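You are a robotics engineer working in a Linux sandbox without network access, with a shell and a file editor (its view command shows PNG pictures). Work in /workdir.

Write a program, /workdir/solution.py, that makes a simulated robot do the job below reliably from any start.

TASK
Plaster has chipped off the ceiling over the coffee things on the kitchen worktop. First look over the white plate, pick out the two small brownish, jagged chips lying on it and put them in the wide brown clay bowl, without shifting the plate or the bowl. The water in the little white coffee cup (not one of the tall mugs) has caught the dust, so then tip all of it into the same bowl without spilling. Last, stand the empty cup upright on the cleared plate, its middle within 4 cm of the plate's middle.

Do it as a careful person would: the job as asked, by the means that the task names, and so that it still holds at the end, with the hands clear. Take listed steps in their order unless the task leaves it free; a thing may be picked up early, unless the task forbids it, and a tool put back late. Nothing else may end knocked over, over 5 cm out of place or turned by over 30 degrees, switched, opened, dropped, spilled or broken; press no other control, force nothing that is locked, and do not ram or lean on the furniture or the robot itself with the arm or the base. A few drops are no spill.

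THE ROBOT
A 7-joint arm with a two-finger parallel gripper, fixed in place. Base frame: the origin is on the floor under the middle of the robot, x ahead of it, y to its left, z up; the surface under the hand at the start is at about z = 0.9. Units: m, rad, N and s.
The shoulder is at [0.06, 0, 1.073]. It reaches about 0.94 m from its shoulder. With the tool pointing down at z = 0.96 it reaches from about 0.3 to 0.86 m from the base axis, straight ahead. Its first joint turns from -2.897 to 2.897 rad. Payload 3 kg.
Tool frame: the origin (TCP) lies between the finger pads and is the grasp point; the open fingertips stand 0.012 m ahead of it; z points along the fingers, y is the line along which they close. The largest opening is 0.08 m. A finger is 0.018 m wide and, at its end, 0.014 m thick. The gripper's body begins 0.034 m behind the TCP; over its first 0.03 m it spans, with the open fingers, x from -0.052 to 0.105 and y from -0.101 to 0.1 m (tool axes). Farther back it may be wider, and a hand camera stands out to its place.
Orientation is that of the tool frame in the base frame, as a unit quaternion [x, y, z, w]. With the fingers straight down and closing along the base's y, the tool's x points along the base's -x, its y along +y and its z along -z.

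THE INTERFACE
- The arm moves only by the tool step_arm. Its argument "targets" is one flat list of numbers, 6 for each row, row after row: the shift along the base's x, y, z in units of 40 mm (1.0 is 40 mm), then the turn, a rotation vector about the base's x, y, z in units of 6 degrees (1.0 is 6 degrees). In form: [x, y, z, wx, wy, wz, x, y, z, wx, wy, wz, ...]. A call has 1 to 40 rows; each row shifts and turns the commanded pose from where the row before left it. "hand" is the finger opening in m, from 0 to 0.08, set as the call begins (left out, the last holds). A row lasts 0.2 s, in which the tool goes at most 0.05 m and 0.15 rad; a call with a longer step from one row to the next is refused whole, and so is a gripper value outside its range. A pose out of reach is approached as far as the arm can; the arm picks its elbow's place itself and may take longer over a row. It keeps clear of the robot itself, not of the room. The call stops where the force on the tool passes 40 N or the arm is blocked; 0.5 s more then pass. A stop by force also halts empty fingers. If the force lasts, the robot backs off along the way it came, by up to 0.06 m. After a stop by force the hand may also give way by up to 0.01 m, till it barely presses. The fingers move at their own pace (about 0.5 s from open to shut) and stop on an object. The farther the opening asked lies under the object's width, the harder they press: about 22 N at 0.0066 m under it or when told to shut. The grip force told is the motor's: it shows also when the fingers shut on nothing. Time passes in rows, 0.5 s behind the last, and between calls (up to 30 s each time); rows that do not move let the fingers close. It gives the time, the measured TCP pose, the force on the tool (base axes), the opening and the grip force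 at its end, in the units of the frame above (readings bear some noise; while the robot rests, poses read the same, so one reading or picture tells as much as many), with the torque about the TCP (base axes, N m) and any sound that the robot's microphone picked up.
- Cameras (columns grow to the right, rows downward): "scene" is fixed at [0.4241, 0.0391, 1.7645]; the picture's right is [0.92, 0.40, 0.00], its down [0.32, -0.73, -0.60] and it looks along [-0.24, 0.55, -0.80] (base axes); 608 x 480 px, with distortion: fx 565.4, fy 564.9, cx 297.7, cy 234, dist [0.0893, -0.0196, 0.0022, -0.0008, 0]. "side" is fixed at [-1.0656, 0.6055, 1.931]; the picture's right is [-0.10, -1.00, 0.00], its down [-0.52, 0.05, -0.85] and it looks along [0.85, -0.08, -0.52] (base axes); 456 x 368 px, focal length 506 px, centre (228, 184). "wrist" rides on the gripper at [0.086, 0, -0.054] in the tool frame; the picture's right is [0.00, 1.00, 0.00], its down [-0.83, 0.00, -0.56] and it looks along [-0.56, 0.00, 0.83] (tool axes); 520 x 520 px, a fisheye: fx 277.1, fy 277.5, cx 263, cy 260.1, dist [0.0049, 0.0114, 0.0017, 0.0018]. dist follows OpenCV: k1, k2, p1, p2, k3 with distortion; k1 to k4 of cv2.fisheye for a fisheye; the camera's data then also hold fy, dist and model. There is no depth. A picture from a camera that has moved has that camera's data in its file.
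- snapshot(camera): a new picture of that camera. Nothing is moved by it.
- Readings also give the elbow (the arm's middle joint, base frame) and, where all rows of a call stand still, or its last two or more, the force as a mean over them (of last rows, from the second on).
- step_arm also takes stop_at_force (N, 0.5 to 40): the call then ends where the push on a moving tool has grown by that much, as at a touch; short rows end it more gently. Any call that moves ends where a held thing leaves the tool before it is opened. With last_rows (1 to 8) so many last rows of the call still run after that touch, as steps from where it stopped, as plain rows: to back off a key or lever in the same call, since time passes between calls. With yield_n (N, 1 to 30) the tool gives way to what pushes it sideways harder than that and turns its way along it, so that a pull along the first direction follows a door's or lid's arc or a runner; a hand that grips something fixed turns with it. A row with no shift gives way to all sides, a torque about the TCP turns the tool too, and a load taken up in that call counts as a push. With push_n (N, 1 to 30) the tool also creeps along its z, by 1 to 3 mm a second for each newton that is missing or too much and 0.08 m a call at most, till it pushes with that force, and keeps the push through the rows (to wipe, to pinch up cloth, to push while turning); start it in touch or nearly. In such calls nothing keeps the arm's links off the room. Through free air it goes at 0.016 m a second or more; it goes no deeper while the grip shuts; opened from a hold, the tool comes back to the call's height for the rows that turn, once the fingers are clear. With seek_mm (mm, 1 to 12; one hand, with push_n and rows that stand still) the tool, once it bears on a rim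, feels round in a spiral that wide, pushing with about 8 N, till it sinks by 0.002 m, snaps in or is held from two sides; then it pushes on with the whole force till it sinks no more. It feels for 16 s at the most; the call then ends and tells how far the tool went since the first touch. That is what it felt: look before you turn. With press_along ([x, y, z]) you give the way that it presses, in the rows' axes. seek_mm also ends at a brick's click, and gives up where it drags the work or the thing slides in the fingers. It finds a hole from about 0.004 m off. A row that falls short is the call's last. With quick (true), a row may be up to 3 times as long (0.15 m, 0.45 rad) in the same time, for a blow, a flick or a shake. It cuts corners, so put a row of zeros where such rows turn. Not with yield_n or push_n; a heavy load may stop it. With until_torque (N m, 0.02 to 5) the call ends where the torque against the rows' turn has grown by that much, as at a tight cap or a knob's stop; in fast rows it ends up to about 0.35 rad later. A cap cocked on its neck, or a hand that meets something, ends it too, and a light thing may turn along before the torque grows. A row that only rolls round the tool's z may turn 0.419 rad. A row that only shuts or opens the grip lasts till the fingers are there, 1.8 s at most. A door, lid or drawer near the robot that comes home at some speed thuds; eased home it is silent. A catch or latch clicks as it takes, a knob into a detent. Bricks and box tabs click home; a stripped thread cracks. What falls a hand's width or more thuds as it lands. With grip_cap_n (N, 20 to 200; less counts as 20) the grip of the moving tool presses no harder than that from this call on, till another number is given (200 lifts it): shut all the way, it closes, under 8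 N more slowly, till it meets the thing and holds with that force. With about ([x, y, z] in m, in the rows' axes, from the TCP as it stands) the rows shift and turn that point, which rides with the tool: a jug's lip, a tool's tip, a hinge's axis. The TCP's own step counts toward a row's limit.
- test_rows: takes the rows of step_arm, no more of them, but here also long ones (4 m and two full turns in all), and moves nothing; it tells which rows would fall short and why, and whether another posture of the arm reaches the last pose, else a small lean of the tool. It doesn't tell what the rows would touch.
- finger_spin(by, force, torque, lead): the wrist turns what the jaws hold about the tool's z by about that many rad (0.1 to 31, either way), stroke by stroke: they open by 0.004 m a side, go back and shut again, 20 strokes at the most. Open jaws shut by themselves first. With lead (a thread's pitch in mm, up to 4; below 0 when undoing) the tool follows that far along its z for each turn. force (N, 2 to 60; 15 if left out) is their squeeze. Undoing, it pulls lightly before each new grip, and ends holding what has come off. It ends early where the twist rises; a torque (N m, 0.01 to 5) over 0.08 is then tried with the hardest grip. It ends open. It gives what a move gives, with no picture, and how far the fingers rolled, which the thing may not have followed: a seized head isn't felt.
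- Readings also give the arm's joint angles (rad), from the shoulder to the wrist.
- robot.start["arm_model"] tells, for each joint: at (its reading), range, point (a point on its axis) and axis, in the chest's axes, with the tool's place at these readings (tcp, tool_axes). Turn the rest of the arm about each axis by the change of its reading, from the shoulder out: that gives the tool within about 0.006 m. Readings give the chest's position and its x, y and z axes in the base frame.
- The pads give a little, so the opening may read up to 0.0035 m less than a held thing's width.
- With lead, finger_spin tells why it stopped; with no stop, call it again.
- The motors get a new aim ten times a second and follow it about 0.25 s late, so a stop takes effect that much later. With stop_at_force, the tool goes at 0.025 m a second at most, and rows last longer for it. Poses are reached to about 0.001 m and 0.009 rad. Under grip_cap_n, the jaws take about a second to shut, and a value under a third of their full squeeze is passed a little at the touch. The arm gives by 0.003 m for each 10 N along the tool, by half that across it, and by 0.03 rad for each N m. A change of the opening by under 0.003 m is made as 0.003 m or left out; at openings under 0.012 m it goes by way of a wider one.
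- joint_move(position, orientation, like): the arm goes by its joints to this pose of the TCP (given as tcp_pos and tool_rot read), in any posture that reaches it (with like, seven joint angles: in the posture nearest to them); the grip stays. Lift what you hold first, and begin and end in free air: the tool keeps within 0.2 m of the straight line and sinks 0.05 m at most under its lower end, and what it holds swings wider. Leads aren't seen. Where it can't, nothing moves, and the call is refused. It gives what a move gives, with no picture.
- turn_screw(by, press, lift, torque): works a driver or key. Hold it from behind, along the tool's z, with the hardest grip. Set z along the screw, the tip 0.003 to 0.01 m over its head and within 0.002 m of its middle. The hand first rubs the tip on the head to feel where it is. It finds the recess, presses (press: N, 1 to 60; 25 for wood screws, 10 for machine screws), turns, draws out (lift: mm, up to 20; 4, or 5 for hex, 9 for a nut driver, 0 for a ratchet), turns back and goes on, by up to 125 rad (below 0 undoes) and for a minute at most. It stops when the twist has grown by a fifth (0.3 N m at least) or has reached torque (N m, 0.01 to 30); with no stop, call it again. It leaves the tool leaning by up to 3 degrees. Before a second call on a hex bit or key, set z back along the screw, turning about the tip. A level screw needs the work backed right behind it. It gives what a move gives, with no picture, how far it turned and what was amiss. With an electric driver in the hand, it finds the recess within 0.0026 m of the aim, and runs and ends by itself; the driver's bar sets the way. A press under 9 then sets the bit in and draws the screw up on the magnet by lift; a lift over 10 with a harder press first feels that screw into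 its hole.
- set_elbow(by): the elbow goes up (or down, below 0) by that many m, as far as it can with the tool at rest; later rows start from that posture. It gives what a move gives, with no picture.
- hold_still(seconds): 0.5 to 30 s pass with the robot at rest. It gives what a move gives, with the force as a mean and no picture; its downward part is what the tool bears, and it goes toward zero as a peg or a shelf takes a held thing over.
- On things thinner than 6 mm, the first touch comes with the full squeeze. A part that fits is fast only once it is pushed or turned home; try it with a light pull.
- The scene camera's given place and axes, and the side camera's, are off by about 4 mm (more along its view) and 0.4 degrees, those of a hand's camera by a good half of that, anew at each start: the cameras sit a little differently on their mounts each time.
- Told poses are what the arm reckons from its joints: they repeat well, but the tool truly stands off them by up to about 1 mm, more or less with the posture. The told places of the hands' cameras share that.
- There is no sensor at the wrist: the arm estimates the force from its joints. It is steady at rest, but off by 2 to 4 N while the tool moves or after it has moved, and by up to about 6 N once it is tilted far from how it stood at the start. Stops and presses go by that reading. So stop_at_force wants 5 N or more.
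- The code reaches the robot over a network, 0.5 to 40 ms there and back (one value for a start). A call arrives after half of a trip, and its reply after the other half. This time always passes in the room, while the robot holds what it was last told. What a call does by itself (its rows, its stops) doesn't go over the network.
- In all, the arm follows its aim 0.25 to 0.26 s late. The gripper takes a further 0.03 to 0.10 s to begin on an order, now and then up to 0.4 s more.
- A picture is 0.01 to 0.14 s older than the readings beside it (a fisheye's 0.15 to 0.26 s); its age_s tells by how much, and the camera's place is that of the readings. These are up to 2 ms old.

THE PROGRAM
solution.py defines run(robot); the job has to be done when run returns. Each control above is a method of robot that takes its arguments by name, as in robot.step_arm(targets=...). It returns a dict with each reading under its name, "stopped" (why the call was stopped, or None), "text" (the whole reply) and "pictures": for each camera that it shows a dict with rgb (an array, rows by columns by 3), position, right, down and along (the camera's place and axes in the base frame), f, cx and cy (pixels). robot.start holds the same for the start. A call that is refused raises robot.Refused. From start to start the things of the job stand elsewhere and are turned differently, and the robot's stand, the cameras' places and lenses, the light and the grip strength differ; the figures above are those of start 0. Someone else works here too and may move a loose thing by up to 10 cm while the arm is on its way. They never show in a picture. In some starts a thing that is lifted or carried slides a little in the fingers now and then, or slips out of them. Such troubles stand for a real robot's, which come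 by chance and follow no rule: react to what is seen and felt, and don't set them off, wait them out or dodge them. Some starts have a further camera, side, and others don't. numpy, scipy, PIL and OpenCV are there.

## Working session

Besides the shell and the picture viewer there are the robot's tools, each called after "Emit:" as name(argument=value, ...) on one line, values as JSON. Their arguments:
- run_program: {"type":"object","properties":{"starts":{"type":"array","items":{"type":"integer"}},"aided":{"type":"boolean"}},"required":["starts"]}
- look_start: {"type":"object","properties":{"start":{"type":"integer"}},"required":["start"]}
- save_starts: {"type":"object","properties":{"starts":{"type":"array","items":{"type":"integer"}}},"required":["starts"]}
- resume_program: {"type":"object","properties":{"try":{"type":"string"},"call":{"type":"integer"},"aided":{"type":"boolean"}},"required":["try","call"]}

Start 0 reads:
time: 0.0
tcp_pos: [-0.048, 0.3852, 1.2648]
tool_rot: [0.0, 1.0, -0.001, -0.001]
contact_force: [0.0, 0.0, 0.0]
moment: [0.0, 0.0, 0.0]
gripper_width: 0.0799
gripper_force: 0.1
joint angles: [1.438, -0.508, 0.297, 2.053, 0.143, 1.578, 1.702]
elbow: [0.0249, -0.0811, 1.3883]
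chest position: [0.0001, -0.0001, 1.0731]
chest axes: [[1.0, 0.0, 0.0], [0.0, 1.0, 0.0], [0.0, 0.0, 1.0]]
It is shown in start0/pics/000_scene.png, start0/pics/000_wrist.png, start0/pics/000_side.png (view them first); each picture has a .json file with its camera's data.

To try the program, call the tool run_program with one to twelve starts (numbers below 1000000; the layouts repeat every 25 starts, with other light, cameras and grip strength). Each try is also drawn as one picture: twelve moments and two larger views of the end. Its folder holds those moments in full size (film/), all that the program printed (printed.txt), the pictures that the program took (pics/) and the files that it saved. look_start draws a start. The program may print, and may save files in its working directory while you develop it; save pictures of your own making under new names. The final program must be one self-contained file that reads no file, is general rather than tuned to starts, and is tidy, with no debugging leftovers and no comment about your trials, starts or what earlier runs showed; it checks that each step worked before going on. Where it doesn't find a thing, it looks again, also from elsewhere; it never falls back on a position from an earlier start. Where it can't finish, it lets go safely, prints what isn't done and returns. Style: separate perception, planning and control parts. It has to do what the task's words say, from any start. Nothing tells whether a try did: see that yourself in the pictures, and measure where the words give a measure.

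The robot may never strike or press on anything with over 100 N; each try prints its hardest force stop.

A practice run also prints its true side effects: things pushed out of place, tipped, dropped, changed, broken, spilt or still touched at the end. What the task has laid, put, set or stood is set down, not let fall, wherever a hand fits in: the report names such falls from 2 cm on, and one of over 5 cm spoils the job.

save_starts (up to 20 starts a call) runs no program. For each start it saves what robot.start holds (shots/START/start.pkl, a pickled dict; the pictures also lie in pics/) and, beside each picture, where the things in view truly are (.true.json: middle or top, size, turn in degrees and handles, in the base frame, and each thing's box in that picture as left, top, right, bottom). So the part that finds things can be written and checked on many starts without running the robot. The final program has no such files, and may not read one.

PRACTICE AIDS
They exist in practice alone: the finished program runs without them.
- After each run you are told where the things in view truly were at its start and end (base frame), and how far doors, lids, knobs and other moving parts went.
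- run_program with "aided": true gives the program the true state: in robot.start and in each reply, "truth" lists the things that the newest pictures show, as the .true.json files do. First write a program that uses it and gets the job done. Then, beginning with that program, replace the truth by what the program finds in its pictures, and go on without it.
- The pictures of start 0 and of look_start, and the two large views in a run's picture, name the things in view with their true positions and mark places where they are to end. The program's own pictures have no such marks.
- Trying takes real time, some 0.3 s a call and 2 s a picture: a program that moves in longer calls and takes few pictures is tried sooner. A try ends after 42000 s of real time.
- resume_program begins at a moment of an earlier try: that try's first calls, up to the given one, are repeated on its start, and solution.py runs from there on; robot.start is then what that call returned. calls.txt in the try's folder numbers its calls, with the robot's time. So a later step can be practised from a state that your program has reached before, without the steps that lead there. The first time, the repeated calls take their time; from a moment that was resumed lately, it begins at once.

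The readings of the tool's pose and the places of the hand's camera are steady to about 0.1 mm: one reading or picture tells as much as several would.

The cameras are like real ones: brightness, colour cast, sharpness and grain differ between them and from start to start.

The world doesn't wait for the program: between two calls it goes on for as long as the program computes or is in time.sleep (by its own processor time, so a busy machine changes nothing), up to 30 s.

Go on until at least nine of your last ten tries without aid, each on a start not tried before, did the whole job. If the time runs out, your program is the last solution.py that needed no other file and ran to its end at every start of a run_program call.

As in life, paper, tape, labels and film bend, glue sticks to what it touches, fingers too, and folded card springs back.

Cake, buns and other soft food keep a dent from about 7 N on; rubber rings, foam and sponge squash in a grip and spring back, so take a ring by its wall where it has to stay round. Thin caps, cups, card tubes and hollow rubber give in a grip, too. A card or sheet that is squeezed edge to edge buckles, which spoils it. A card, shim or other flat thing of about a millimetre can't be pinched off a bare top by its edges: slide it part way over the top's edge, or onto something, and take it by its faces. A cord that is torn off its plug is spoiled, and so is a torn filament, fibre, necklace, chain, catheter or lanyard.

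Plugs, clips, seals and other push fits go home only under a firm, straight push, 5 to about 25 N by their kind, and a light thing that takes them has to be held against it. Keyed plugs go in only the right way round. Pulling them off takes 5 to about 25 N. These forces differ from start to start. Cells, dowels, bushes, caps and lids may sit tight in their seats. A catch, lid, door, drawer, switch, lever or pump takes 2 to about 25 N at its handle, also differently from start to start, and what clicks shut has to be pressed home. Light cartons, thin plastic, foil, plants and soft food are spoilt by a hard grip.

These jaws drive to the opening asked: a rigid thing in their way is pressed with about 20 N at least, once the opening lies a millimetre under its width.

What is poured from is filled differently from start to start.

```bash
cd /workdir; ls -laR . | head -50; cat start0/pics/*.json; nproc; python3 -c "import cv2, scipy, numpy, sys; print(cv2.__version__, scipy.__version__, numpy.__version__, sys.version)"
```

```text
.:
total 16
drwxr-xr-x  4 agent agent 4096 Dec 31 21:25 .
drwxr-xr-x 22 root  root  4096 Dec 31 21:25 ..
drwxr-xr-x  2 agent agent 4096 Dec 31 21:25 pics
drwxr-xr-x  3 agent agent 4096 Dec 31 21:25 start0

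./pics:
total 8
drwxr-xr-x 2 agent agent 4096 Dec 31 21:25 .
drwxr-xr-x 4 agent agent 4096 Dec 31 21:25 ..

./start0:
total 12
drwxr-xr-x 3 agent agent 4096 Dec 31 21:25 .
drwxr-xr-x 4 agent agent 4096 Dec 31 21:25 ..
drwxr-xr-x 2 agent agent 4096 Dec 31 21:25 pics

./start0/pics:
total 1064
drwxr-xr-x 2 agent agent   4096 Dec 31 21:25 .
drwxr-xr-x 3 agent agent   4096 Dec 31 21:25 ..
-rw-r--r-- 1 agent agent    276 Jan  1  1970 000_scene.json
-rw-r--r-- 1 agent agent 470718 Jan  1  1970 000_scene.png
-rw-r--r-- 1 agent agent    199 Jan  1  1970 000_side.json
-rw-r--r-- 1 agent agent 261735 Jan  1  1970 000_side.png
-rw-r--r-- 1 agent agent    270 Jan  1  1970 000_wrist.json
-rw-r--r-- 1 agent agent 335140 Jan  1  1970 000_wrist.png
{"position": [0.4241, 0.0391, 1.7645], "right": [0.9164, 0.4002, 0.0], "down": [0.3209, -0.7346, -0.5978], "along": [-0.2393, 0.5478, -0.8017], "f": 565.4, "cx": 297.7, "cy": 234.0, "fy": 564.9, "dist": [0.0893, -0.0196, 0.0022, -0.0008, 0], "model": "radial", "age_s": 0.029}{"position": [-1.0656, 0.6055, 1.931], "right": [-0.0955, -0.9954, 0.0], "down": [-0.5189, 0.0498, -0.8534], "along": [0.8495, -0.0815, -0.5212], "f": 505.5, "cx": 228.0, "cy": 184.0, "age_s": 0.047}{"position": [-0.1337, 0.3851, 1.32], "right": [-0.0011, 1.0, -0.0016], "down": [0.8271, 0.0019, 0.5619], "along": [0.562, -0.0007, -0.8271], "f": 277.1, "cx": 263.0, "cy": 260.1, "fy": 277.5, "dist": [0.0049, 0.0114, 0.0017, 0.0018], "model": "fisheye", "age_s": 0.232}2
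4.12.0 1.16.1 2.3.5 3.13.15 (main, Aug  5 2026, 12:25:43) [GCC 15.3.0]
```

View /workdir/start0/pics/000_scene.png

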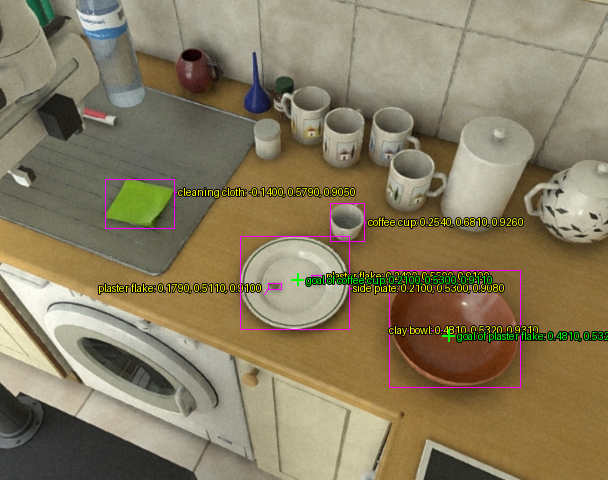

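View /workdir/start0/pics/000_wrist.png

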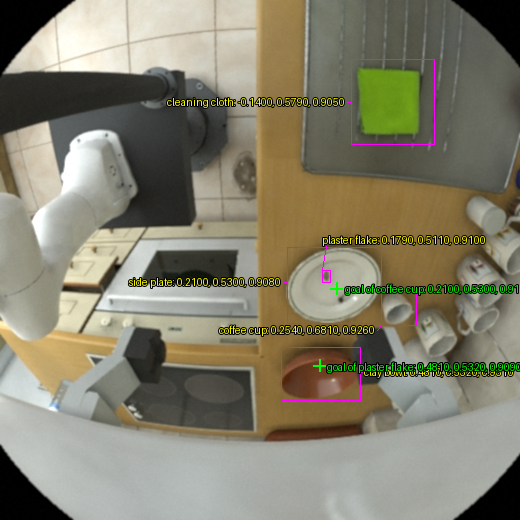

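View /workdir/start0/pics/000_side.png

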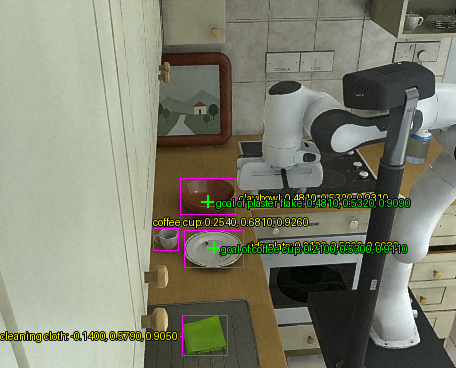

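Emit:
save_starts(starts=[0,1,2,3,4,5,6,7,8,9,10,11,12,13,14,15,16,17,18,19])

```text
shots/0: start.pkl, pics/000_scene.true.json, pics/000_wrist.true.json, pics/000_side.true.json
shots/1: start.pkl, pics/000_scene.true.json, pics/000_wrist.true.json, pics/000_side.true.json
shots/2: start.pkl, pics/000_scene.true.json, pics/000_wrist.true.json, pics/000_side.true.json
shots/3: start.pkl, pics/000_scene.true.json, pics/000_wrist.true.json, pics/000_side.true.json
shots/4: start.pkl, pics/000_scene.true.json, pics/000_wrist.true.json, pics/000_side.true.json
shots/5: start.pkl, pics/000_scene.true.json, pics/000_wrist.true.json, pics/000_side.true.json
shots/6: start.pkl, pics/000_scene.true.json, pics/000_wrist.true.json, pics/000_side.true.json
shots/7: start.pkl, pics/000_scene.true.json, pics/000_wrist.true.json, pics/000_side.true.json
shots/8: start.pkl, pics/000_scene.true.json, pics/000_wrist.true.json, pics/000_side.true.json
shots/9: start.pkl, pics/000_scene.true.json, pics/000_wrist.true.json, pics/000_side.true.json
shots/10: start.pkl, pics/000_scene.true.json, pics/000_wrist.true.json, pics/000_side.true.json
shots/11: start.pkl, pics/000_scene.true.json, pics/000_wrist.true.json, pics/000_side.true.json
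shots/12: start.pkl, pics/000_scene.true.json, pics/000_wrist.true.json, pics/000_side.true.json
shots/13: start.pkl, pics/000_scene.true.json, pics/000_wrist.true.json, pics/000_side.true.json
shots/14: start.pkl, pics/000_scene.true.json, pics/000_wrist.true.json, pics/000_side.true.json
shots/15: start.pkl, pics/000_scene.true.json, pics/000_wrist.true.json, pics/000_side.true.json
shots/16: start.pkl, pics/000_scene.true.json, pics/000_wrist.true.json, pics/000_side.true.json
shots/17: start.pkl, pics/000_scene.true.json, pics/000_wrist.true.json, pics/000_side.true.json
shots/18: start.pkl, pics/000_scene.true.json, pics/000_wrist.true.json, pics/000_side.true.json
shots/19: start.pkl, pics/000_scene.true.json, pics/000_wrist.true.json, pics/000_side.true.json
```

```bash
cd /workdir; ls shots/0 shots/0/pics; cat shots/0/pics/*.true.json; echo; python3 -c "
import pickle
s=pickle.load(open('shots/0/start.pkl','rb'))
for k,v in s.items():
    if k=='pictures':
        for c,p in v.items():
            print(c,{a:(b if a!='rgb' else b.shape) for a,b in p.items()})
    else: print(k,repr(v))
"
```

```text
shots/0:
pics
start.pkl

shots/0/pics:
000_scene.json
000_scene.png
000_scene.true.json
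000_side.json
000_side.png
000_side.true.json
000_wrist.json
000_wrist.png
000_wrist.true.json
{"time_s": 0.0, "things": [{"name": "plaster flake", "centre": [0.179, 0.511, 0.91], "size": [0.031, 0.018, 0.007], "yaw": 0.0, "tilt": 14, "foot_top_z": [0.903, 0.918], "box": [268, 283, 281, 289]}, {"name": "clay bowl", "centre": [0.481, 0.532, 0.931], "size": [0.2, 0.19, 0.061], "yaw": 97.0, "tilt": 0, "foot_top_z": [0.9, 0.961], "box": [389, 270, 520, 387]}, {"name": "plaster flake", "centre": [0.24, 0.55, 0.91], "size": [0.031, 0.016, 0.007], "yaw": 1.0, "tilt": 15, "foot_top_z": [0.902, 0.917], "box": [311, 275, 322, 283]}, {"name": "coffee cup", "centre": [0.254, 0.681, 0.926], "size": [0.081, 0.059, 0.052], "yaw": 84.0, "tilt": 0, "foot_top_z": [0.9, 0.952], "box": [330, 203, 364, 241]}, {"name": "side plate", "centre": [0.21, 0.53, 0.908], "size": [0.19, 0.19, 0.017], "yaw": 0.0, "tilt": 0, "foot_top_z": [0.9, 0.917], "box": [240, 236, 349, 329]}, {"name": "cleaning cloth", "centre": [-0.14, 0.579, 0.905], "corners": [[-0.097, 0.636, 0.905], [-0.196, 0.623, 0.907], [-0.184, 0.525, 0.903], [-0.085, 0.538, 0.903]], "top_z": 0.921, "own_corners": [[-0.184, 0.525, 0.903], [-0.179, 0.523, 0.905], [-0.177, 0.524, 0.906], [-0.182, 0.527, 0.909]], "lies_open": 0.27, "box": [105, 179, 174, 228]}]}{"time_s": 0.0, "things": [{"name": "plaster flake", "centre": [0.179, 0.511, 0.91], "size": [0.031, 0.018, 0.007], "yaw": 0.0, "tilt": 14, "foot_top_z": [0.903, 0.918]}, {"name": "clay bowl", "centre": [0.481, 0.532, 0.931], "size": [0.2, 0.19, 0.061], "yaw": 97.0, "tilt": 0, "foot_top_z": [0.9, 0.961], "box": [180, 178, 235, 214]}, {"name": "plaster flake", "centre": [0.24, 0.55, 0.91], "size": [0.031, 0.016, 0.007], "yaw": 1.0, "tilt": 15, "foot_top_z": [0.902, 0.917]}, {"name": "coffee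 cup", "centre": [0.254, 0.681, 0.926], "size": [0.081, 0.059, 0.052], "yaw": 84.0, "tilt": 0, "foot_top_z": [0.9, 0.952], "box": [153, 228, 178, 250]}, {"name": "side plate", "centre": [0.21, 0.53, 0.908], "size": [0.19, 0.19, 0.017], "yaw": 0.0, "tilt": 0, "foot_top_z": [0.9, 0.917], "box": [184, 230, 243, 267]}, {"name": "cleaning cloth", "centre": [-0.14, 0.579, 0.905], "corners": [[-0.097, 0.636, 0.905], [-0.196, 0.623, 0.907], [-0.184, 0.525, 0.903], [-0.085, 0.538, 0.903]], "top_z": 0.921, "own_corners": [[-0.184, 0.525, 0.903], [-0.179, 0.523, 0.905], [-0.177, 0.524, 0.906], [-0.182, 0.527, 0.909]], "lies_open": 0.27, "box": [182, 315, 227, 355]}]}{"time_s": 0.0, "things": [{"name": "plaster flake", "centre": [0.179, 0.511, 0.91], "size": [0.031, 0.018, 0.007], "yaw": 0.0, "tilt": 14, "foot_top_z": [0.903, 0.918], "box": [322, 270, 330, 282]}, {"name": "clay bowl", "centre": [0.481, 0.532, 0.931], "size": [0.2, 0.19, 0.061], "yaw": 97.0, "tilt": 0, "foot_top_z": [0.9, 0.961], "box": [281, 347, 360, 400]}, {"name": "plaster flake", "centre": [0.24, 0.55, 0.91], "size": [0.031, 0.016, 0.007], "yaw": 1.0, "tilt": 15, "foot_top_z": [0.902, 0.917]}, {"name": "coffee cup", "centre": [0.254, 0.681, 0.926], "size": [0.081, 0.059, 0.052], "yaw": 84.0, "tilt": 0, "foot_top_z": [0.9, 0.952], "box": [381, 291, 416, 325]}, {"name": "side plate", "centre": [0.21, 0.53, 0.908], "size": [0.19, 0.19, 0.017], "yaw": 0.0, "tilt": 0, "foot_top_z": [0.9, 0.917], "box": [287, 247, 381, 323]}, {"name": "cleaning cloth", "centre": [-0.14, 0.579, 0.905], "corners": [[-0.097, 0.636, 0.905], [-0.196, 0.623, 0.907], [-0.184, 0.525, 0.903], [-0.085, 0.538, 0.903]], "top_z": 0.921, "own_corners": [[-0.184, 0.525, 0.903], [-0.179, 0.523, 0.905], [-0.177, 0.524, 0.906], [-0.182, 0.527, 0.909]],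 "lies_open": 0.27, "box": [351, 59, 434, 144]}]}
stopped None
text 'time: 0.0\ntcp_pos: [-0.048, 0.3852, 1.2648]\ntool_rot: [0.0, 1.0, -0.001, -0.001]\ncontact_force: [0.0, 0.0, 0.0]\nmoment: [0.0, 0.0, 0.0]\ngripper_width: 0.0799\ngripper_force: 0.1\njoint angles: [1.438, -0.508, 0.297, 2.053, 0.143, 1.578, 1.702]\nelbow: [0.0249, -0.0811, 1.3883]\nchest position: [0.0001, -0.0001, 1.0731]\nchest axes: [[1.0, 0.0, 0.0], [0.0, 1.0, 0.0], [0.0, 0.0, 1.0]]'
time 0.0
tcp_pos [-0.048, 0.3852, 1.2648]
tool_rot [0.0, 1.0, -0.001, -0.001]
contact_force [0.0, 0.0, 0.0]
moment [0.0, 0.0, 0.0]
gripper_width 0.0799
gripper_force 0.1
joint angles [1.438, -0.508, 0.297, 2.053, 0.143, 1.578, 1.702]
elbow [0.0249, -0.0811, 1.3883]
chest position [0.0001, -0.0001, 1.0731]
chest axes [[1.0, 0.0, 0.0], [0.0, 1.0, 0.0], [0.0, 0.0, 1.0]]
scene {'position': array([0.4241, 0.0391, 1.7645]), 'right': array([0.9164, 0.4002, 0.    ]), 'down': array([ 0.3209, -0.7346, -0.5978]), 'along': array([-0.2393,  0.5478, -0.8017]), 'f': 565.4, 'cx': 297.7, 'cy': 234.0, 'fy': 564.9, 'dist': array([ 0.0893, -0.0196,  0.0022, -0.0008,  0.    ]), 'model': 'radial', 'age_s': 0.029, 'rgb': (480, 608, 3)}
wrist {'position': array([-0.1337,  0.3851,  1.32  ]), 'right': array([-0.0011,  1.    , -0.0016]), 'down': array([0.8271, 0.0019, 0.5619]), 'along': array([ 5.620e-01, -7.000e-04, -8.271e-01]), 'f': 277.1, 'cx': 263.0, 'cy': 260.1, 'fy': 277.5, 'dist': array([0.0049, 0.0114, 0.0017, 0.0018]), 'model': 'fisheye', 'age_s': 0.232, 'rgb': (520, 520, 3)}
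side {'position': array([-1.0656,  0.6055,  1.931 ]), 'right': array([-0.0955, -0.9954,  0.    ]), 'down': array([-0.5189,  0.0498, -0.8534]), 'along': array([ 0.8495, -0.0815, -0.5212]), 'f': 505.5, 'cx': 228.0, 'cy': 184.0, 'age_s': 0.047, 'rgb': (368, 456, 3)}
arm_model {'at': [1.4385, -0.50702, 0.29653, 2.05251, 0.14364, 1.5783, 1.70117], 'range': [[-2.86234, 2.86234], [-1.72788, 1.72788], [-2.86234, 2.86234], [0.10472, 3.03687], [-2.86234, 2.86234], [-0.57596, 3.12414], [-3.64774, 2.07694]], 'point': [[0.06, 0.0, 0.0], [0.06, 0.0, 0.0], [0.0397, -0.1521, 0.2762], [0.025, -0.0806, 0.3146], [-0.0362, 0.2982, 0.3987], [-0.0362, 0.2982, 0.3987], [-0.0477, 0.3853, 0.2917]], 'axis': [[0.0, 0.0, 1.0], [-0.9913, 0.132, 0.0], [-0.0641, -0.4814, 0.8742], [-0.9817, -0.127, -0.1419], [-0.1292, 0.9916, 0.0066], [-0.9916, -0.1292, 0.0012], [-0.0011, -0.001, -1.0]], 'slides': [False, False, False, False, False, False, False], 'tcp': [-0.0478, 0.3852, 0.1917], 'tool_axes': [[-1.0, 0.0008, 0.0011], [0.0007, 1.0, -0.001], [-0.0011, -0.001, -1.0]]}
```

Emit:
save_starts(starts=[20,21,22,23,24,25,26,27,28,29,30,31,32,33,34,35,36,37,38,39])

```text
shots/20: start.pkl, pics/000_scene.true.json, pics/000_wrist.true.json, pics/000_side.true.json
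shots/21: start.pkl, pics/000_scene.true.json, pics/000_wrist.true.json, pics/000_side.true.json
shots/22: start.pkl, pics/000_scene.true.json, pics/000_wrist.true.json, pics/000_side.true.json
shots/23: start.pkl, pics/000_scene.true.json, pics/000_wrist.true.json, pics/000_side.true.json
shots/24: start.pkl, pics/000_scene.true.json, pics/000_wrist.true.json, pics/000_side.true.json
shots/25: start.pkl, pics/000_scene.true.json, pics/000_wrist.true.json, pics/000_side.true.json
shots/26: start.pkl, pics/000_scene.true.json, pics/000_wrist.true.json, pics/000_side.true.json
shots/27: start.pkl, pics/000_scene.true.json, pics/000_wrist.true.json, pics/000_side.true.json
shots/28: start.pkl, pics/000_scene.true.json, pics/000_wrist.true.json, pics/000_side.true.json
shots/29: start.pkl, pics/000_scene.true.json, pics/000_wrist.true.json, pics/000_side.true.json
shots/30: start.pkl, pics/000_scene.true.json, pics/000_wrist.true.json, pics/000_side.true.json
shots/31: start.pkl, pics/000_scene.true.json, pics/000_wrist.true.json, pics/000_side.true.json
shots/32: start.pkl, pics/000_scene.true.json, pics/000_wrist.true.json, pics/000_side.true.json
shots/33: start.pkl, pics/000_scene.true.json, pics/000_wrist.true.json, pics/000_side.true.json
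shots/34: start.pkl, pics/000_scene.true.json, pics/000_wrist.true.json, pics/000_side.true.json
shots/35: start.pkl, pics/000_scene.true.json, pics/000_wrist.true.json, pics/000_side.true.json
shots/36: start.pkl, pics/000_scene.true.json, pics/000_wrist.true.json, pics/000_side.true.json
shots/37: start.pkl, pics/000_scene.true.json, pics/000_wrist.true.json, pics/000_side.true.json
shots/38: start.pkl, pics/000_scene.true.json, pics/000_wrist.true.json, pics/000_side.true.json
shots/39: start.pkl, pics/000_scene.true.json, pics/000_wrist.true.json, pics/000_side.true.json
```

```bash
cd /workdir; mkdir -p dev; cat > dev/summ.py <<'E'
import pickle, json, glob, numpy as np, sys, os
for i in sorted(int(d) for d in os.listdir('shots')):
    s=pickle.load(open(f'shots/{i}/start.pkl','rb'))
    t=json.load(open(f'shots/{i}/pics/000_scene.true.json'))['things']
    print(i, 'tcp',s['tcp_pos'],s['tool_rot'],list(s['pictures']), 'cam',s['pictures']['scene']['position'], s['pictures']['scene']['rgb'].shape, s['pictures']['wrist']['rgb'].shape)
    for th in sorted(t,key=lambda a:a['name']):
        print('     ',th['name'],th['centre'],th.get('size'),th.get('yaw'),th.get('tilt'),th.get('foot_top_z'),{k:v for k,v in th.items() if k not in ('name','centre','size','yaw','tilt','foot_top_z','box','corners','own_corners','top_z','lies_open')})
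E
python3 dev/summ.py | head -190
```

```text
0 tcp [-0.048, 0.3852, 1.2648] [0.0, 1.0, -0.001, -0.001] ['scene', 'wrist', 'side'] cam [0.4241 0.0391 1.7645] (480, 608, 3) (520, 520, 3)
      clay bowl [0.481, 0.532, 0.931] [0.2, 0.19, 0.061] 97.0 0 [0.9, 0.961] {}
      cleaning cloth [-0.14, 0.579, 0.905] None None None None {}
      coffee cup [0.254, 0.681, 0.926] [0.081, 0.059, 0.052] 84.0 0 [0.9, 0.952] {}
      plaster flake [0.179, 0.511, 0.91] [0.031, 0.018, 0.007] 0.0 14 [0.903, 0.918] {}
      plaster flake [0.24, 0.55, 0.91] [0.031, 0.016, 0.007] 1.0 15 [0.902, 0.917] {}
      side plate [0.21, 0.53, 0.908] [0.19, 0.19, 0.017] 0.0 0 [0.9, 0.917] {}
1 tcp [0.037, 0.5031, 1.2916] [-0.001, 1.0, -0.001, 0.0] ['scene', 'wrist', 'side'] cam [-0.639   0.499   1.9317] (480, 608, 3) (520, 520, 3)
      clay bowl [0.423, 0.573, 0.931] [0.2, 0.19, 0.061] 13.0 0 [0.9, 0.961] {}
      coffee cup [-0.014, 0.519, 0.926] [0.081, 0.059, 0.052] 162.0 0 [0.9, 0.952] {}
      plaster flake [0.129, 0.561, 0.91] [0.031, 0.018, 0.007] 0.0 14 [0.903, 0.918] {}
      plaster flake [0.19, 0.6, 0.91] [0.031, 0.016, 0.007] 1.0 15 [0.902, 0.917] {}
      side plate [0.16, 0.58, 0.908] [0.19, 0.19, 0.017] 0.0 0 [0.9, 0.917] {}
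2 tcp [0.2404, 0.3377, 1.2661] [0.001, 1.0, 0.0, 0.0] ['scene', 'wrist', 'side'] cam [ 0.5138 -0.042   1.6792] (480, 608, 3) (520, 520, 3)
      clay bowl [0.553, 0.55, 0.931] [0.2, 0.19, 0.061] 110.0 0 [0.9, 0.961] {}
      coffee cup [0.166, 0.719, 0.926] [0.081, 0.059, 0.052] -33.0 0 [0.9, 0.952] {}
      plaster flake [0.229, 0.511, 0.91] [0.031, 0.018, 0.007] 0.0 14 [0.903, 0.918] {}
      plaster flake [0.29, 0.55, 0.91] [0.031, 0.016, 0.007] 1.0 15 [0.902, 0.917] {}
      side plate [0.26, 0.53, 0.908] [0.19, 0.19, 0.017] 0.0 0 [0.9, 0.917] {}
3 tcp [0.4841, 0.1495, 1.3095] [0.0, 1.0, 0.0, 0.0] ['scene', 'wrist', 'side'] cam [-0.2356  0.4536  1.8043] (480, 608, 3) (520, 520, 3)
      clay bowl [0.541, 0.539, 0.931] [0.2, 0.19, 0.061] -7.0 0 [0.9, 0.961] {}
      coffee cup [0.073, 0.694, 0.926] [0.081, 0.059, 0.052] -49.0 0 [0.9, 0.952] {}
      plaster flake [0.229, 0.511, 0.91] [0.031, 0.018, 0.007] 0.0 14 [0.903, 0.918] {}
      plaster flake [0.29, 0.55, 0.91] [0.031, 0.016, 0.007] 1.0 15 [0.902, 0.917] {}
      side plate [0.26, 0.53, 0.908] [0.19, 0.19, 0.017] 0.0 0 [0.9, 0.917] {}
4 tcp [0.3582, 0.2806, 1.2948] [0.0, 1.0, 0.0, 0.0] ['scene', 'wrist', 'side'] cam [-0.3355  0.4617  1.6643] (480, 608, 3) (520, 520, 3)
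      clay bowl [0.486, 0.443, 0.931] [0.2, 0.19, 0.061] -83.0 0 [0.9, 0.961] {}
      coffee cup [0.077, 0.473, 0.926] [0.081, 0.059, 0.052] 135.0 0 [0.9, 0.952] {}
      plaster flake [0.229, 0.461, 0.91] [0.031, 0.018, 0.007] 0.0 14 [0.903, 0.918] {}
      plaster flake [0.29, 0.5, 0.91] [0.031, 0.016, 0.007] 1.0 15 [0.902, 0.917] {}
      side plate [0.26, 0.48, 0.908] [0.19, 0.19, 0.017] 0.0 0 [0.9, 0.917] {}
5 tcp [0.4321, 0.2568, 1.2724] [0.0, 1.0, 0.0, 0.0] ['scene', 'wrist', 'side'] cam [-0.9841  0.6027  1.9464] (480, 608, 3) (520, 520, 3)
      clay bowl [0.554, 0.584, 0.931] [0.2, 0.19, 0.061] -11.0 0 [0.9, 0.961] {}
      coffee cup [0.181, 0.69, 0.926] [0.081, 0.059, 0.052] 34.0 0 [0.9, 0.952] {}
      plaster flake [0.229, 0.511, 0.91] [0.031, 0.018, 0.007] 0.0 14 [0.903, 0.918] {}
      plaster flake [0.29, 0.55, 0.91] [0.031, 0.016, 0.007] 1.0 15 [0.902, 0.917] {}
      side plate [0.26, 0.53, 0.908] [0.19, 0.19, 0.017] 0.0 0 [0.9, 0.917] {}
6 tcp [0.3803, 0.201, 1.2793] [0.0, 1.0, 0.002, 0.001] ['scene', 'wrist', 'side'] cam [-0.3568  0.519   1.766 ] (480, 608, 3) (520, 520, 3)
      clay bowl [0.438, 0.618, 0.931] [0.2, 0.19, 0.061] -99.0 0 [0.9, 0.961] {}
      coffee cup [-0.013, 0.516, 0.926] [0.081, 0.059, 0.052] 125.0 0 [0.9, 0.952] {}
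      plaster flake [0.129, 0.561, 0.91] [0.031, 0.018, 0.007] 0.0 14 [0.903, 0.918] {}
      plaster flake [0.19, 0.6, 0.91] [0.031, 0.016, 0.007] 1.0 15 [0.902, 0.917] {}
      side plate [0.16, 0.58, 0.908] [0.19, 0.19, 0.017] 0.0 0 [0.9, 0.917] {}
7 tcp [0.161, 0.4577, 1.2997] [0.0, 1.0, 0.0, 0.0] ['scene', 'wrist', 'side'] cam [-0.4124  0.4405  1.6364] (480, 608, 3) (520, 520, 3)
      clay bowl [0.429, 0.469, 0.931] [0.2, 0.19, 0.061] 81.0 0 [0.9, 0.961] {}
      coffee cup [0.042, 0.416, 0.926] [0.081, 0.059, 0.052] 18.0 0 [0.9, 0.952] {}
      plaster flake [0.179, 0.511, 0.91] [0.031, 0.018, 0.007] 0.0 14 [0.903, 0.918] {}
      plaster flake [0.24, 0.55, 0.91] [0.031, 0.016, 0.007] 1.0 15 [0.902, 0.917] {}
      side plate [0.21, 0.53, 0.908] [0.19, 0.19, 0.017] 0.0 0 [0.9, 0.917] {}
8 tcp [-0.1145, 0.471, 1.2101] [-0.001, 1.0, -0.001, 0.0] ['scene', 'wrist', 'side'] cam [0.8887 0.1083 1.524 ] (480, 608, 3) (520, 520, 3)
      clay bowl [0.545, 0.536, 0.931] [0.2, 0.19, 0.061] -106.0 0 [0.9, 0.961] {}
      cleaning cloth [-0.09, 0.629, 0.905] None None None None {}
      coffee cup [0.177, 0.76, 0.926] [0.081, 0.059, 0.052] 108.0 0 [0.9, 0.952] {}
      plaster flake [0.229, 0.561, 0.91] [0.031, 0.018, 0.007] 0.0 14 [0.903, 0.918] {}
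      plaster flake [0.29, 0.6, 0.91] [0.031, 0.016, 0.007] 1.0 15 [0.902, 0.917] {}
      side plate [0.26, 0.58, 0.908] [0.19, 0.19, 0.017] 0.0 0 [0.9, 0.917] {}
9 tcp [0.2965, 0.4373, 1.3132] [0.0, 1.0, 0.0, 0.0] ['scene', 'wrist', 'side'] cam [-0.133   0.4153  1.7229] (480, 608, 3) (520, 520, 3)
      clay bowl [0.447, 0.519, 0.931] [0.2, 0.19, 0.061] -96.0 0 [0.9, 0.961] {}
      coffee cup [0.178, 0.744, 0.926] [0.081, 0.059, 0.052] -109.0 0 [0.9, 0.952] {}
      plaster flake [0.179, 0.561, 0.91] [0.031, 0.018, 0.007] 0.0 14 [0.903, 0.918] {}
      plaster flake [0.24, 0.6, 0.91] [0.031, 0.016, 0.007] 1.0 15 [0.902, 0.917] {}
      side plate [0.21, 0.58, 0.908] [0.19, 0.19, 0.017] 0.0 0 [0.9, 0.917] {}
10 tcp [0.202, 0.4251, 1.2304] [-0.002, 1.0, -0.001, -0.002] ['scene', 'wrist', 'side'] cam [ 0.7355 -0.136   1.5165] (480, 608, 3) (520, 520, 3)
      clay bowl [0.526, 0.535, 0.931] [0.2, 0.19, 0.061] -148.0 0 [0.9, 0.961] {}
      coffee cup [0.067, 0.649, 0.926] [0.081, 0.059, 0.052] -120.0 0 [0.9, 0.952] {}
      plaster flake [0.229, 0.511, 0.91] [0.031, 0.018, 0.007] 0.0 14 [0.903, 0.918] {}
      plaster flake [0.29, 0.55, 0.91] [0.031, 0.016, 0.007] 1.0 15 [0.902, 0.917] {}
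      side plate [0.26, 0.53, 0.908] [0.19, 0.19, 0.017] 0.0 0 [0.9, 0.917] {}
11 tcp [-0.0931, 0.552, 1.2973] [0.0, 1.0, 0.001, 0.0] ['scene', 'wrist', 'side'] cam [ 0.4994 -0.1306  1.681 ] (480, 608, 3) (520, 520, 3)
      clay bowl [0.488, 0.574, 0.931] [0.2, 0.19, 0.061] -92.0 0 [0.9, 0.961] {}
      cleaning cloth [-0.09, 0.629, 0.905] None None None None {}
      coffee cup [0.07, 0.478, 0.926] [0.081, 0.059, 0.052] -107.0 0 [0.9, 0.952] {}
      plaster flake [0.229, 0.561, 0.91] [0.031, 0.018, 0.007] 0.0 14 [0.903, 0.918] {}
      plaster flake [0.29, 0.6, 0.91] [0.031, 0.016, 0.007] 1.0 15 [0.902, 0.917] {}
      side plate [0.26, 0.58, 0.908] [0.19, 0.19, 0.017] 0.0 0 [0.9, 0.917] {}
12 tcp [0.4933, 0.173, 1.2721] [0.0, 1.0, 0.0, 0.0] ['scene', 'wrist', 'side'] cam [-0.4977  0.3983  1.6079] (480, 608, 3) (520, 520, 3)
      clay bowl [0.458, 0.619, 0.931] [0.2, 0.19, 0.061] -104.0 0 [0.9, 0.961] {}
      coffee cup [0.025, 0.545, 0.926] [0.081, 0.059, 0.052] -49.0 0 [0.9, 0.952] {}
      plaster flake [0.179, 0.511, 0.91] [0.031, 0.018, 0.007] 0.0 14 [0.903, 0.918] {}
      plaster flake [0.24, 0.55, 0.91] [0.031, 0.016, 0.007] 1.0 15 [0.902, 0.917] {}
      side plate [0.21, 0.53, 0.908] [0.19, 0.19, 0.017] 0.0 0 [0.9, 0.917] {}
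13 tcp [0.2556, 0.3742, 1.3233] [0.0, 1.0, 0.0, 0.0] ['scene', 'wrist', 'side'] cam [-0.4355  0.317   1.6167] (480, 608, 3) (520, 520, 3)
      clay bowl [0.485, 0.503, 0.931] [0.2, 0.19, 0.061] 161.0 0 [0.9, 0.961] {}
      coffee cup [0.031, 0.585, 0.926] [0.081, 0.059, 0.052] -155.0 0 [0.9, 0.952] {}
      plaster flake [0.179, 0.461, 0.91] [0.031, 0.018, 0.007] 0.0 14 [0.903, 0.918] {}
      plaster flake [0.24, 0.5, 0.91] [0.031, 0.016, 0.007] 1.0 15 [0.902, 0.917] {}
      side plate [0.21, 0.48, 0.908] [0.19, 0.19, 0.017] 0.0 0 [0.9, 0.917] {}
14 tcp [0.1303, 0.4481, 1.3319] [0.0, 1.0, 0.0, 0.0] ['scene', 'wrist', 'side'] cam [-0.6598  0.2648  1.8766] (480, 608, 3) (520, 520, 3)
      clay bowl [0.47, 0.472, 0.931] [0.2, 0.19, 0.061] 96.0 0 [0.9, 0.961] {}
      coffee cup [0.04, 0.454, 0.926] [0.081, 0.059, 0.052] -8.0 0 [0.9, 0.952] {}
      plaster flake [0.179, 0.511, 0.91] [0.031, 0.018, 0.007] 0.0 14 [0.903, 0.918] {}
      plaster flake [0.24, 0.55, 0.91] [0.031, 0.016, 0.007] 1.0 15 [0.902, 0.917] {}
      side plate [0.21, 0.53, 0.908] [0.19, 0.19, 0.017] 0.0 0 [0.9, 0.917] {}
15 tcp [0.4056, 0.0705, 1.2839] [0.0, 1.0, 0.0, 0.0] ['scene', 'wrist', 'side'] cam [-0.0506  0.6501  1.5762] (480, 608, 3) (520, 520, 3)
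      clay bowl [0.704, 0.105, 0.931] [0.2, 0.19, 0.061] -47.0 0 [0.9, 0.961] {}
      coffee cup [0.324, 0.359, 0.926] [0.081, 0.059, 0.052] 151.0 0 [0.9, 0.952] {}
      plaster flake [0.453, 0.27, 0.91] [0.031, 0.018, 0.007] -45.0 14 [0.903, 0.918] {}
      plaster flake [0.523, 0.254, 0.91] [0.031, 0.016, 0.007] -44.0 15 [0.902, 0.917] {}
      side plate [0.488, 0.262, 0.908] [0.19, 0.19, 0.017] -45.0 0 [0.9, 0.917] {}
16 tcp [0.3461, 0.4341, 1.2342] [0.0, 1.0, 0.0, 0.0] ['scene', 'wrist', 'side'] cam [-0.4125  0.289   1.5653] (480, 608, 3) (520, 520, 3)
      clay bowl [0.454, 0.657, 0.931] [0.2, 0.19, 0.061] 167.0 0 [0.9, 0.961] {}
      coffee cup [0.048, 0.573, 0.926] [0.081, 0.059, 0.052] 17.0 0 [0.9, 0.952] {}
      plaster flake [0.179, 0.561, 0.91] [0.031, 0.018, 0.007] 0.0 14 [0.903, 0.918] {}
      plaster flake [0.24, 0.6, 0.91] [0.031, 0.016, 0.007] 1.0 15 [0.902, 0.917] {}
      side plate [0.21, 0.58, 0.908] [0.19, 0.19, 0.017] 0.0 0 [0.9, 0.917] {}
17 tcp [0.4147, 0.1768, 1.2564] [-0.001, 1.0, 0.0, -0.001] ['scene', 'wrist', 'side'] cam [-0.5277  0.4033  1.5589] (480, 608, 3) (520, 520, 3)
      clay bowl [0.404, 0.561, 0.931] [0.2, 0.19, 0.061] -69.0 0 [0.9, 0.961] {}
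      coffee cup [-0.017, 0.599, 0.926] [0.081, 0.059, 0.052] 151.0 0 [0.9, 0.952] {}
      plaster flake [0.129, 0.511, 0.91] [0.031, 0.018, 0.007] 0.0 14 [0.903, 0.918] {}
      plaster flake [0.19, 0.55, 0.91] [0.031, 0.016, 0.007] 1.0 15 [0.902, 0.917] {}
      side plate [0.16, 0.53, 0.908] [0.19, 0.19, 0.017] 0.0 0 [0.9, 0.917] {}
18 tcp [0.4221, 0.3623, 1.3031] [0.0, 1.0, 0.0, 0.0] ['scene', 'wrist', 'side'] cam [-0.4288  0.4435  2.0264] (480, 608, 3) (520, 520, 3)
      clay bowl [0.49, 0.515, 0.931] [0.2, 0.19, 0.061] 78.0 0 [0.9, 0.961] {}
      coffee cup [0.079, 0.705, 0.926] [0.081, 0.059, 0.052] 105.0 0 [0.9, 0.952] {}
      plaster flake [0.229, 0.511, 0.91] [0.031, 0.018, 0.007] 0.0 14 [0.903, 0.918] {}
      plaster flake [0.29, 0.55, 0.91] [0.031, 0.016, 0.007] 1.0 15 [0.902, 0.917] {}
      side plate [0.26, 0.53, 0.908] [0.19, 0.19, 0.017] 0.0 0 [0.9, 0.917] {}
19 tcp [0.4051, 0.1908, 1.264] [0.001, 1.0, 0.001, 0.001] ['scene', 'wrist', 'side'] cam [-0.4379  0.3708  1.6068] (480, 608, 3) (520, 520, 3)
      clay bowl [0.527, 0.454, 0.931] [0.2, 0.19, 0.061] -21.0 0 [0.9, 0.961] {}
      coffee cup [0.068, 0.386, 0.926] [0.081, 0.059, 0.052] 74.0 0 [0.9, 0.952] {}
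      plaster flake [0.229, 0.461, 0.91] [0.031, 0.018, 0.007] 0.0 14 [0.903, 0.918] {}
      plaster flake [0.29, 0.5, 0.91] [0.031, 0.016, 0.007] 1.0 15 [0.902, 0.917] {}
      side plate [0.26, 0.48, 0.908] [0.19, 0.19, 0.017] 0.0 0 [0.9, 0.917] {}
20 tcp [-0.0602, 0.4776, 1.2438] [-0.001, 1.0, 0.0, 0.001] ['scene', 'wrist', 'side'] cam [0.2894 0.3588 1.9633] (480, 608, 3) (520, 520, 3)
      clay bowl [0.487, 0.517, 0.931] [0.2, 0.19, 0.061] 68.0 0 [0.9, 0.961] {}
      cleaning cloth [-0.14, 0.529, 0.905] None None None None {}
      coffee cup [0.049, 0.454, 0.926] [0.081, 0.059, 0.052] -164.0 0 [0.9, 0.952] {}
      cream pot [0.025, 0.765, 0.933] [0.054, 0.054, 0.066] 0.0 0 [0.9, 0.966] {}
      plaster flake [0.179, 0.461, 0.91] [0.031, 0.018, 0.007] 0.0 14 [0.903, 0.918] {}
      plaster flake [0.24, 0.5, 0.91] [0.031, 0.016, 0.007] 1.0 15 [0.902, 0.917] {}
      side plate [0.21, 0.48, 0.908] [0.19, 0.19, 0.017] 0.0 0 [0.9, 0.917] {}
21 tcp [0.3073, 0.4409, 1.2746] [-0.001, 1.0, 0.0, 0.0] ['scene', 'wrist', 'side'] cam [-0.39    0.4405  1.6414] (480, 608, 3) (520, 520, 3)
      clay bowl [0.47, 0.486, 0.931] [0.2, 0.19, 0.061] -121.0 0 [0.9, 0.961] {}
      coffee cup [0.04, 0.657, 0.926] [0.081, 0.059, 0.052] -7.0 0 [0.9, 0.952] {}
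      crock lid [0.455, 0.78, 1.086] [0.12, 0.12, 0.033] 0.0 0 [1.07, 1.103] {}
      plaster flake [0.179, 0.461, 0.91] [0.031, 0.018, 0.007] 0.0 14 [0.903, 0.918] {}
      plaster flake [0.24, 0.5, 0.91] [0.031, 0.016, 0.007] 1.0 15 [0.902, 0.917] {}
      side plate [0.21, 0.48, 0.908] [0.19, 0.19, 0.017] 0.0 0 [0.9, 0.917] {}
22 tcp [0.2419, 0.481, 1.2509] [0.0, 1.0, 0.001, 0.001] ['scene', 'wrist', 'side'] cam [ 0.6042 -0.062   1.5177] (480, 608, 3) (520, 520, 3)
      clay bowl [0.515, 0.576, 0.931] [0.2, 0.19, 0.061] 88.0 0 [0.9, 0.961] {}
      coffee cup [0.084, 0.747, 0.926] [0.081, 0.059, 0.052] 122.0 0 [0.9, 0.952] {}
      plaster flake [0.229, 0.561, 0.91] [0.031, 0.018, 0.007] 0.0 14 [0.903, 0.918] {}
      plaster flake [0.29, 0.6, 0.91] [0.031, 0.016, 0.007] 1.0 15 [0.902, 0.917] {}
      side plate [0.26, 0.58, 0.908] [0.19, 0.19, 0.017] 0.0 0 [0.9, 0.917] {}
23 tcp [0.483, 0.2292, 1.2719] [0.0, 1.0, 0.0, 0.0] ['scene', 'wrist', 'side'] cam [-0.2905  0.7882  1.8074] (480, 608, 3) (520, 520, 3)
      clay bowl [0.657, 0.021, 0.931] [0.2, 0.19, 0.061] -14.0 0 [0.9, 0.961] {}
      coffee cup [0.362, 0.404, 0.926] [0.081, 0.059, 0.052] 158.0 0 [0.9, 0.952] {}
      crock lid [0.838, 0.265, 1.086] [0.12, 0.12, 0.033] -45.0 0 [1.07, 1.103] {}
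      mug [0.745, 0.326, 0.947] [0.113, 0.078, 0.094] -35.0 0 [0.9, 0.994] {}
      plaster flake [0.417, 0.234, 0.91] [0.031, 0.018, 0.007] -45.0 14 [0.903, 0.918] {}
      plaster flake [0.488, 0.219, 0.91] [0.031, 0.016, 0.007] -44.0 15 [0.902, 0.917] {}
      side plate [0.453, 0.226, 0.908] [0.19, 0.19, 0.017] -45.0 0 [0.9, 0.917] {}
24 tcp [0.4718, 0.1548, 1.3245] [0.0, 1.0, -0.001, 0.0] ['scene', 'wrist', 'side'] cam [-0.2782  0.6302  1.851 ] (480, 608, 3) (520, 520, 3)
      clay bowl [0.829, 0.078, 0.931] [0.2, 0.19, 0.061] 107.0 0 [0.9, 0.961] {}
      coffee cup [0.413, 0.263, 0.926] [0.081, 0.059, 0.052] 151.0 0 [0.9, 0.952] {}
      plaster flake [0.559, 0.234, 0.91] [0.031, 0.018, 0.007] -45.0 14 [0.903, 0.918] {}
      plaster flake [0.629, 0.219, 0.91] [0.031, 0.016, 0.007] -44.0 15 [0.902, 0.917] {}
      side plate [0.594, 0.226, 0.908] [0.19, 0.19, 0.017] -45.0 0 [0.9, 0.917] {}
25 tcp [0.2084, 0.3685, 1.3011] [-0.001, 1.0, 0.001, 0.0] ['scene', 'wrist', 'side'] cam [ 0.4975 -0.0353  1.6597] (480, 608, 3) (520, 520, 3)
      clay bowl [0.481, 0.532, 0.931] [0.2, 0.19, 0.061] 97.0 0 [0.9, 0.961] {}
      coffee cup [0.254, 0.681, 0.926] [0.081, 0.059, 0.052] 84.0 0 [0.9, 0.952] {}
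      plaster flake [0.179, 0.511, 0.91] [0.031, 0.018, 0.007] 0.0 14 [0.903, 0.918] {}
      plaster flake [0.24, 0.55, 0.91] [0.031, 0.016, 0.007] 1.0 15 [0.902, 0.917] {}
      side plate [0.21, 0.53, 0.908] [0.19, 0.19, 0.017] 0.0 0 [0.9, 0.917] {}
26 tcp [0.2747, 0.3547, 1.2721] [0.001, 1.0, -0.001, 0.0] ['scene', 'wrist', 'side'] cam [-0.3838  0.3848  1.6838] (480, 608, 3) (520, 520, 3)
      clay bowl [0.423, 0.573, 0.931] [0.2, 0.19, 0.061] 13.0 0 [0.9, 0.961] {}
      coffee cup [-0.014, 0.519, 0.926] [0.081, 0.059, 0.052] 162.0 0 [0.9, 0.952] {}
      plaster flake [0.129, 0.561, 0.91] [0.031, 0.018, 0.007] 0.0 14 [0.903, 0.918] {}
      plaster flake [0.19, 0.6, 0.91] [0.031, 0.016, 0.007] 1.0 15 [0.902, 0.917] {}
      side plate [0.16, 0.58, 0.908] [0.19, 0.19, 0.017] 0.0 0 [0.9, 0.917] {}
27 tcp [0.5082, 0.1747, 1.3392] [0.0, 1.0, 0.0, 0.001] ['scene', 'wrist', 'side'] cam [-0.6503  0.2127  1.7494] (480, 608, 3) (520, 520, 3)
      clay bowl [0.553, 0.55, 0.931] [0.2, 0.19, 0.061] 110.0 0 [0.9, 0.961] {}
      coffee cup [0.166, 0.719, 0.926] [0.081, 0.059, 0.052] -33.0 0 [0.9, 0.952] {}
      plaster flake [0.229, 0.511, 0.91] [0.031, 0.018, 0.007] 0.0 14 [0.903, 0.918] {}
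      plaster flake [0.29, 0.55, 0.91] [0.031, 0.016, 0.007] 1.0 15 [0.902, 0.917] {}
      side plate [0.26, 0.53, 0.908] [0.19, 0.19, 0.017] 0.0 0 [0.9, 0.917] {}
28 tcp [0.0109, 0.4892, 1.2785] [0.0, 1.0, 0.0, 0.0] ['scene', 'wrist', 'side'] cam [ 0.6329 -0.0628  1.6223] (480, 608, 3) (520, 520, 3)
      clay bowl [0.541, 0.539, 0.931] [0.2, 0.19, 0.061] -7.0 0 [0.9, 0.961] {}
      cleaning cloth [-0.09, 0.579, 0.905] None None None None {}
      coffee cup [0.073, 0.694, 0.926] [0.081, 0.059, 0.052] -49.0 0 [0.9, 0.952] {}
      plaster flake [0.229, 0.511, 0.91] [0.031, 0.018, 0.007] 0.0 14 [0.903, 0.918] {}
      plaster flake [0.29, 0.55, 0.91] [0.031, 0.016, 0.007] 1.0 15 [0.902, 0.917] {}
      side plate [0.26, 0.53, 0.908] [0.19, 0.19, 0.017] 0.0 0 [0.9, 0.917] {}
29 tcp [0.0909, 0.4032, 1.3268] [0.0, 1.0, 0.0, 0.0] ['scene', 'wrist', 'side'] cam [-0.7451  0.6054  2.318 ] (480, 608, 3) (520, 520, 3)
      clay bowl [0.486, 0.443, 0.931] [0.2, 0.19, 0.061] -83.0 0 [0.9, 0.961] {}
      coffee cup [0.077, 0.473, 0.926] [0.081, 0.059, 0.052] 135.0 0 [0.9, 0.952] {}
      plaster flake [0.229, 0.461, 0.91] [0.031, 0.018, 0.007] 0.0 14 [0.903, 0.918] {}
      plaster flake [0.29, 0.5, 0.91] [0.031, 0.016, 0.007] 1.0 15 [0.902, 0.917] {}
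      side plate [0.26, 0.48, 0.908] [0.19, 0.19, 0.017] 0.0 0 [0.9, 0.917] {}
30 tcp [0.0547, 0.4632, 1.3219] [0.0, 1.0, 0.0, 0.0] ['scene', 'wrist', 'side'] cam [ 0.584  -0.116   1.6223] (480, 608, 3) (520, 520, 3)
```

```bash
cd /workdir; cat > dev/mont.py <<'E'
import cv2, sys, numpy as np
def mont(files, cols, out, scale=1.0, labels=None):
    ims=[cv2.imread(f) if isinstance(f,str) else f for f in files]
    h=max(i.shape[0] for i in ims); w=max(i.shape[1] for i in ims)
    rows=(len(ims)+cols-1)//cols
    M=np.zeros((rows*h,cols*w,3),np.uint8)
    for k,i in enumerate(ims):
        i=i.copy()
        if labels: cv2.putText(i,str(labels[k]),(5,22),0,0.7,(0,0,255),2)
        M[k//cols*h:k//cols*h+i.shape[0],k%cols*w:k%cols*w+i.shape[1]]=i
    if scale!=1: M=cv2.resize(M,None,fx=scale,fy=scale,interpolation=cv2.INTER_AREA if scale<1 else cv2.INTER_CUBIC)
    cv2.imwrite(out,M)
E
python3 - <<'E'
import sys; sys.path.insert(0,'dev')
from mont import mont
import os
os.makedirs('v',exist_ok=True)
mont([f'shots/{i}/pics/000_scene.png' for i in range(0,9)],3,'v/m1.png',labels=range(9))
mont([f'shots/{i}/pics/000_scene.png' for i in range(9,18)],3,'v/m2.png',labels=range(9,18))
mont([f'shots/{i}/pics/000_scene.png' for i in range(18,27)],3,'v/m3.png',labels=range(18,27))
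mont([f'shots/{i}/pics/000_wrist.png' for i in range(0,12)],4,'v/m4.png',labels=range(12),scale=0.9)
E
```

```text
(no output)
```

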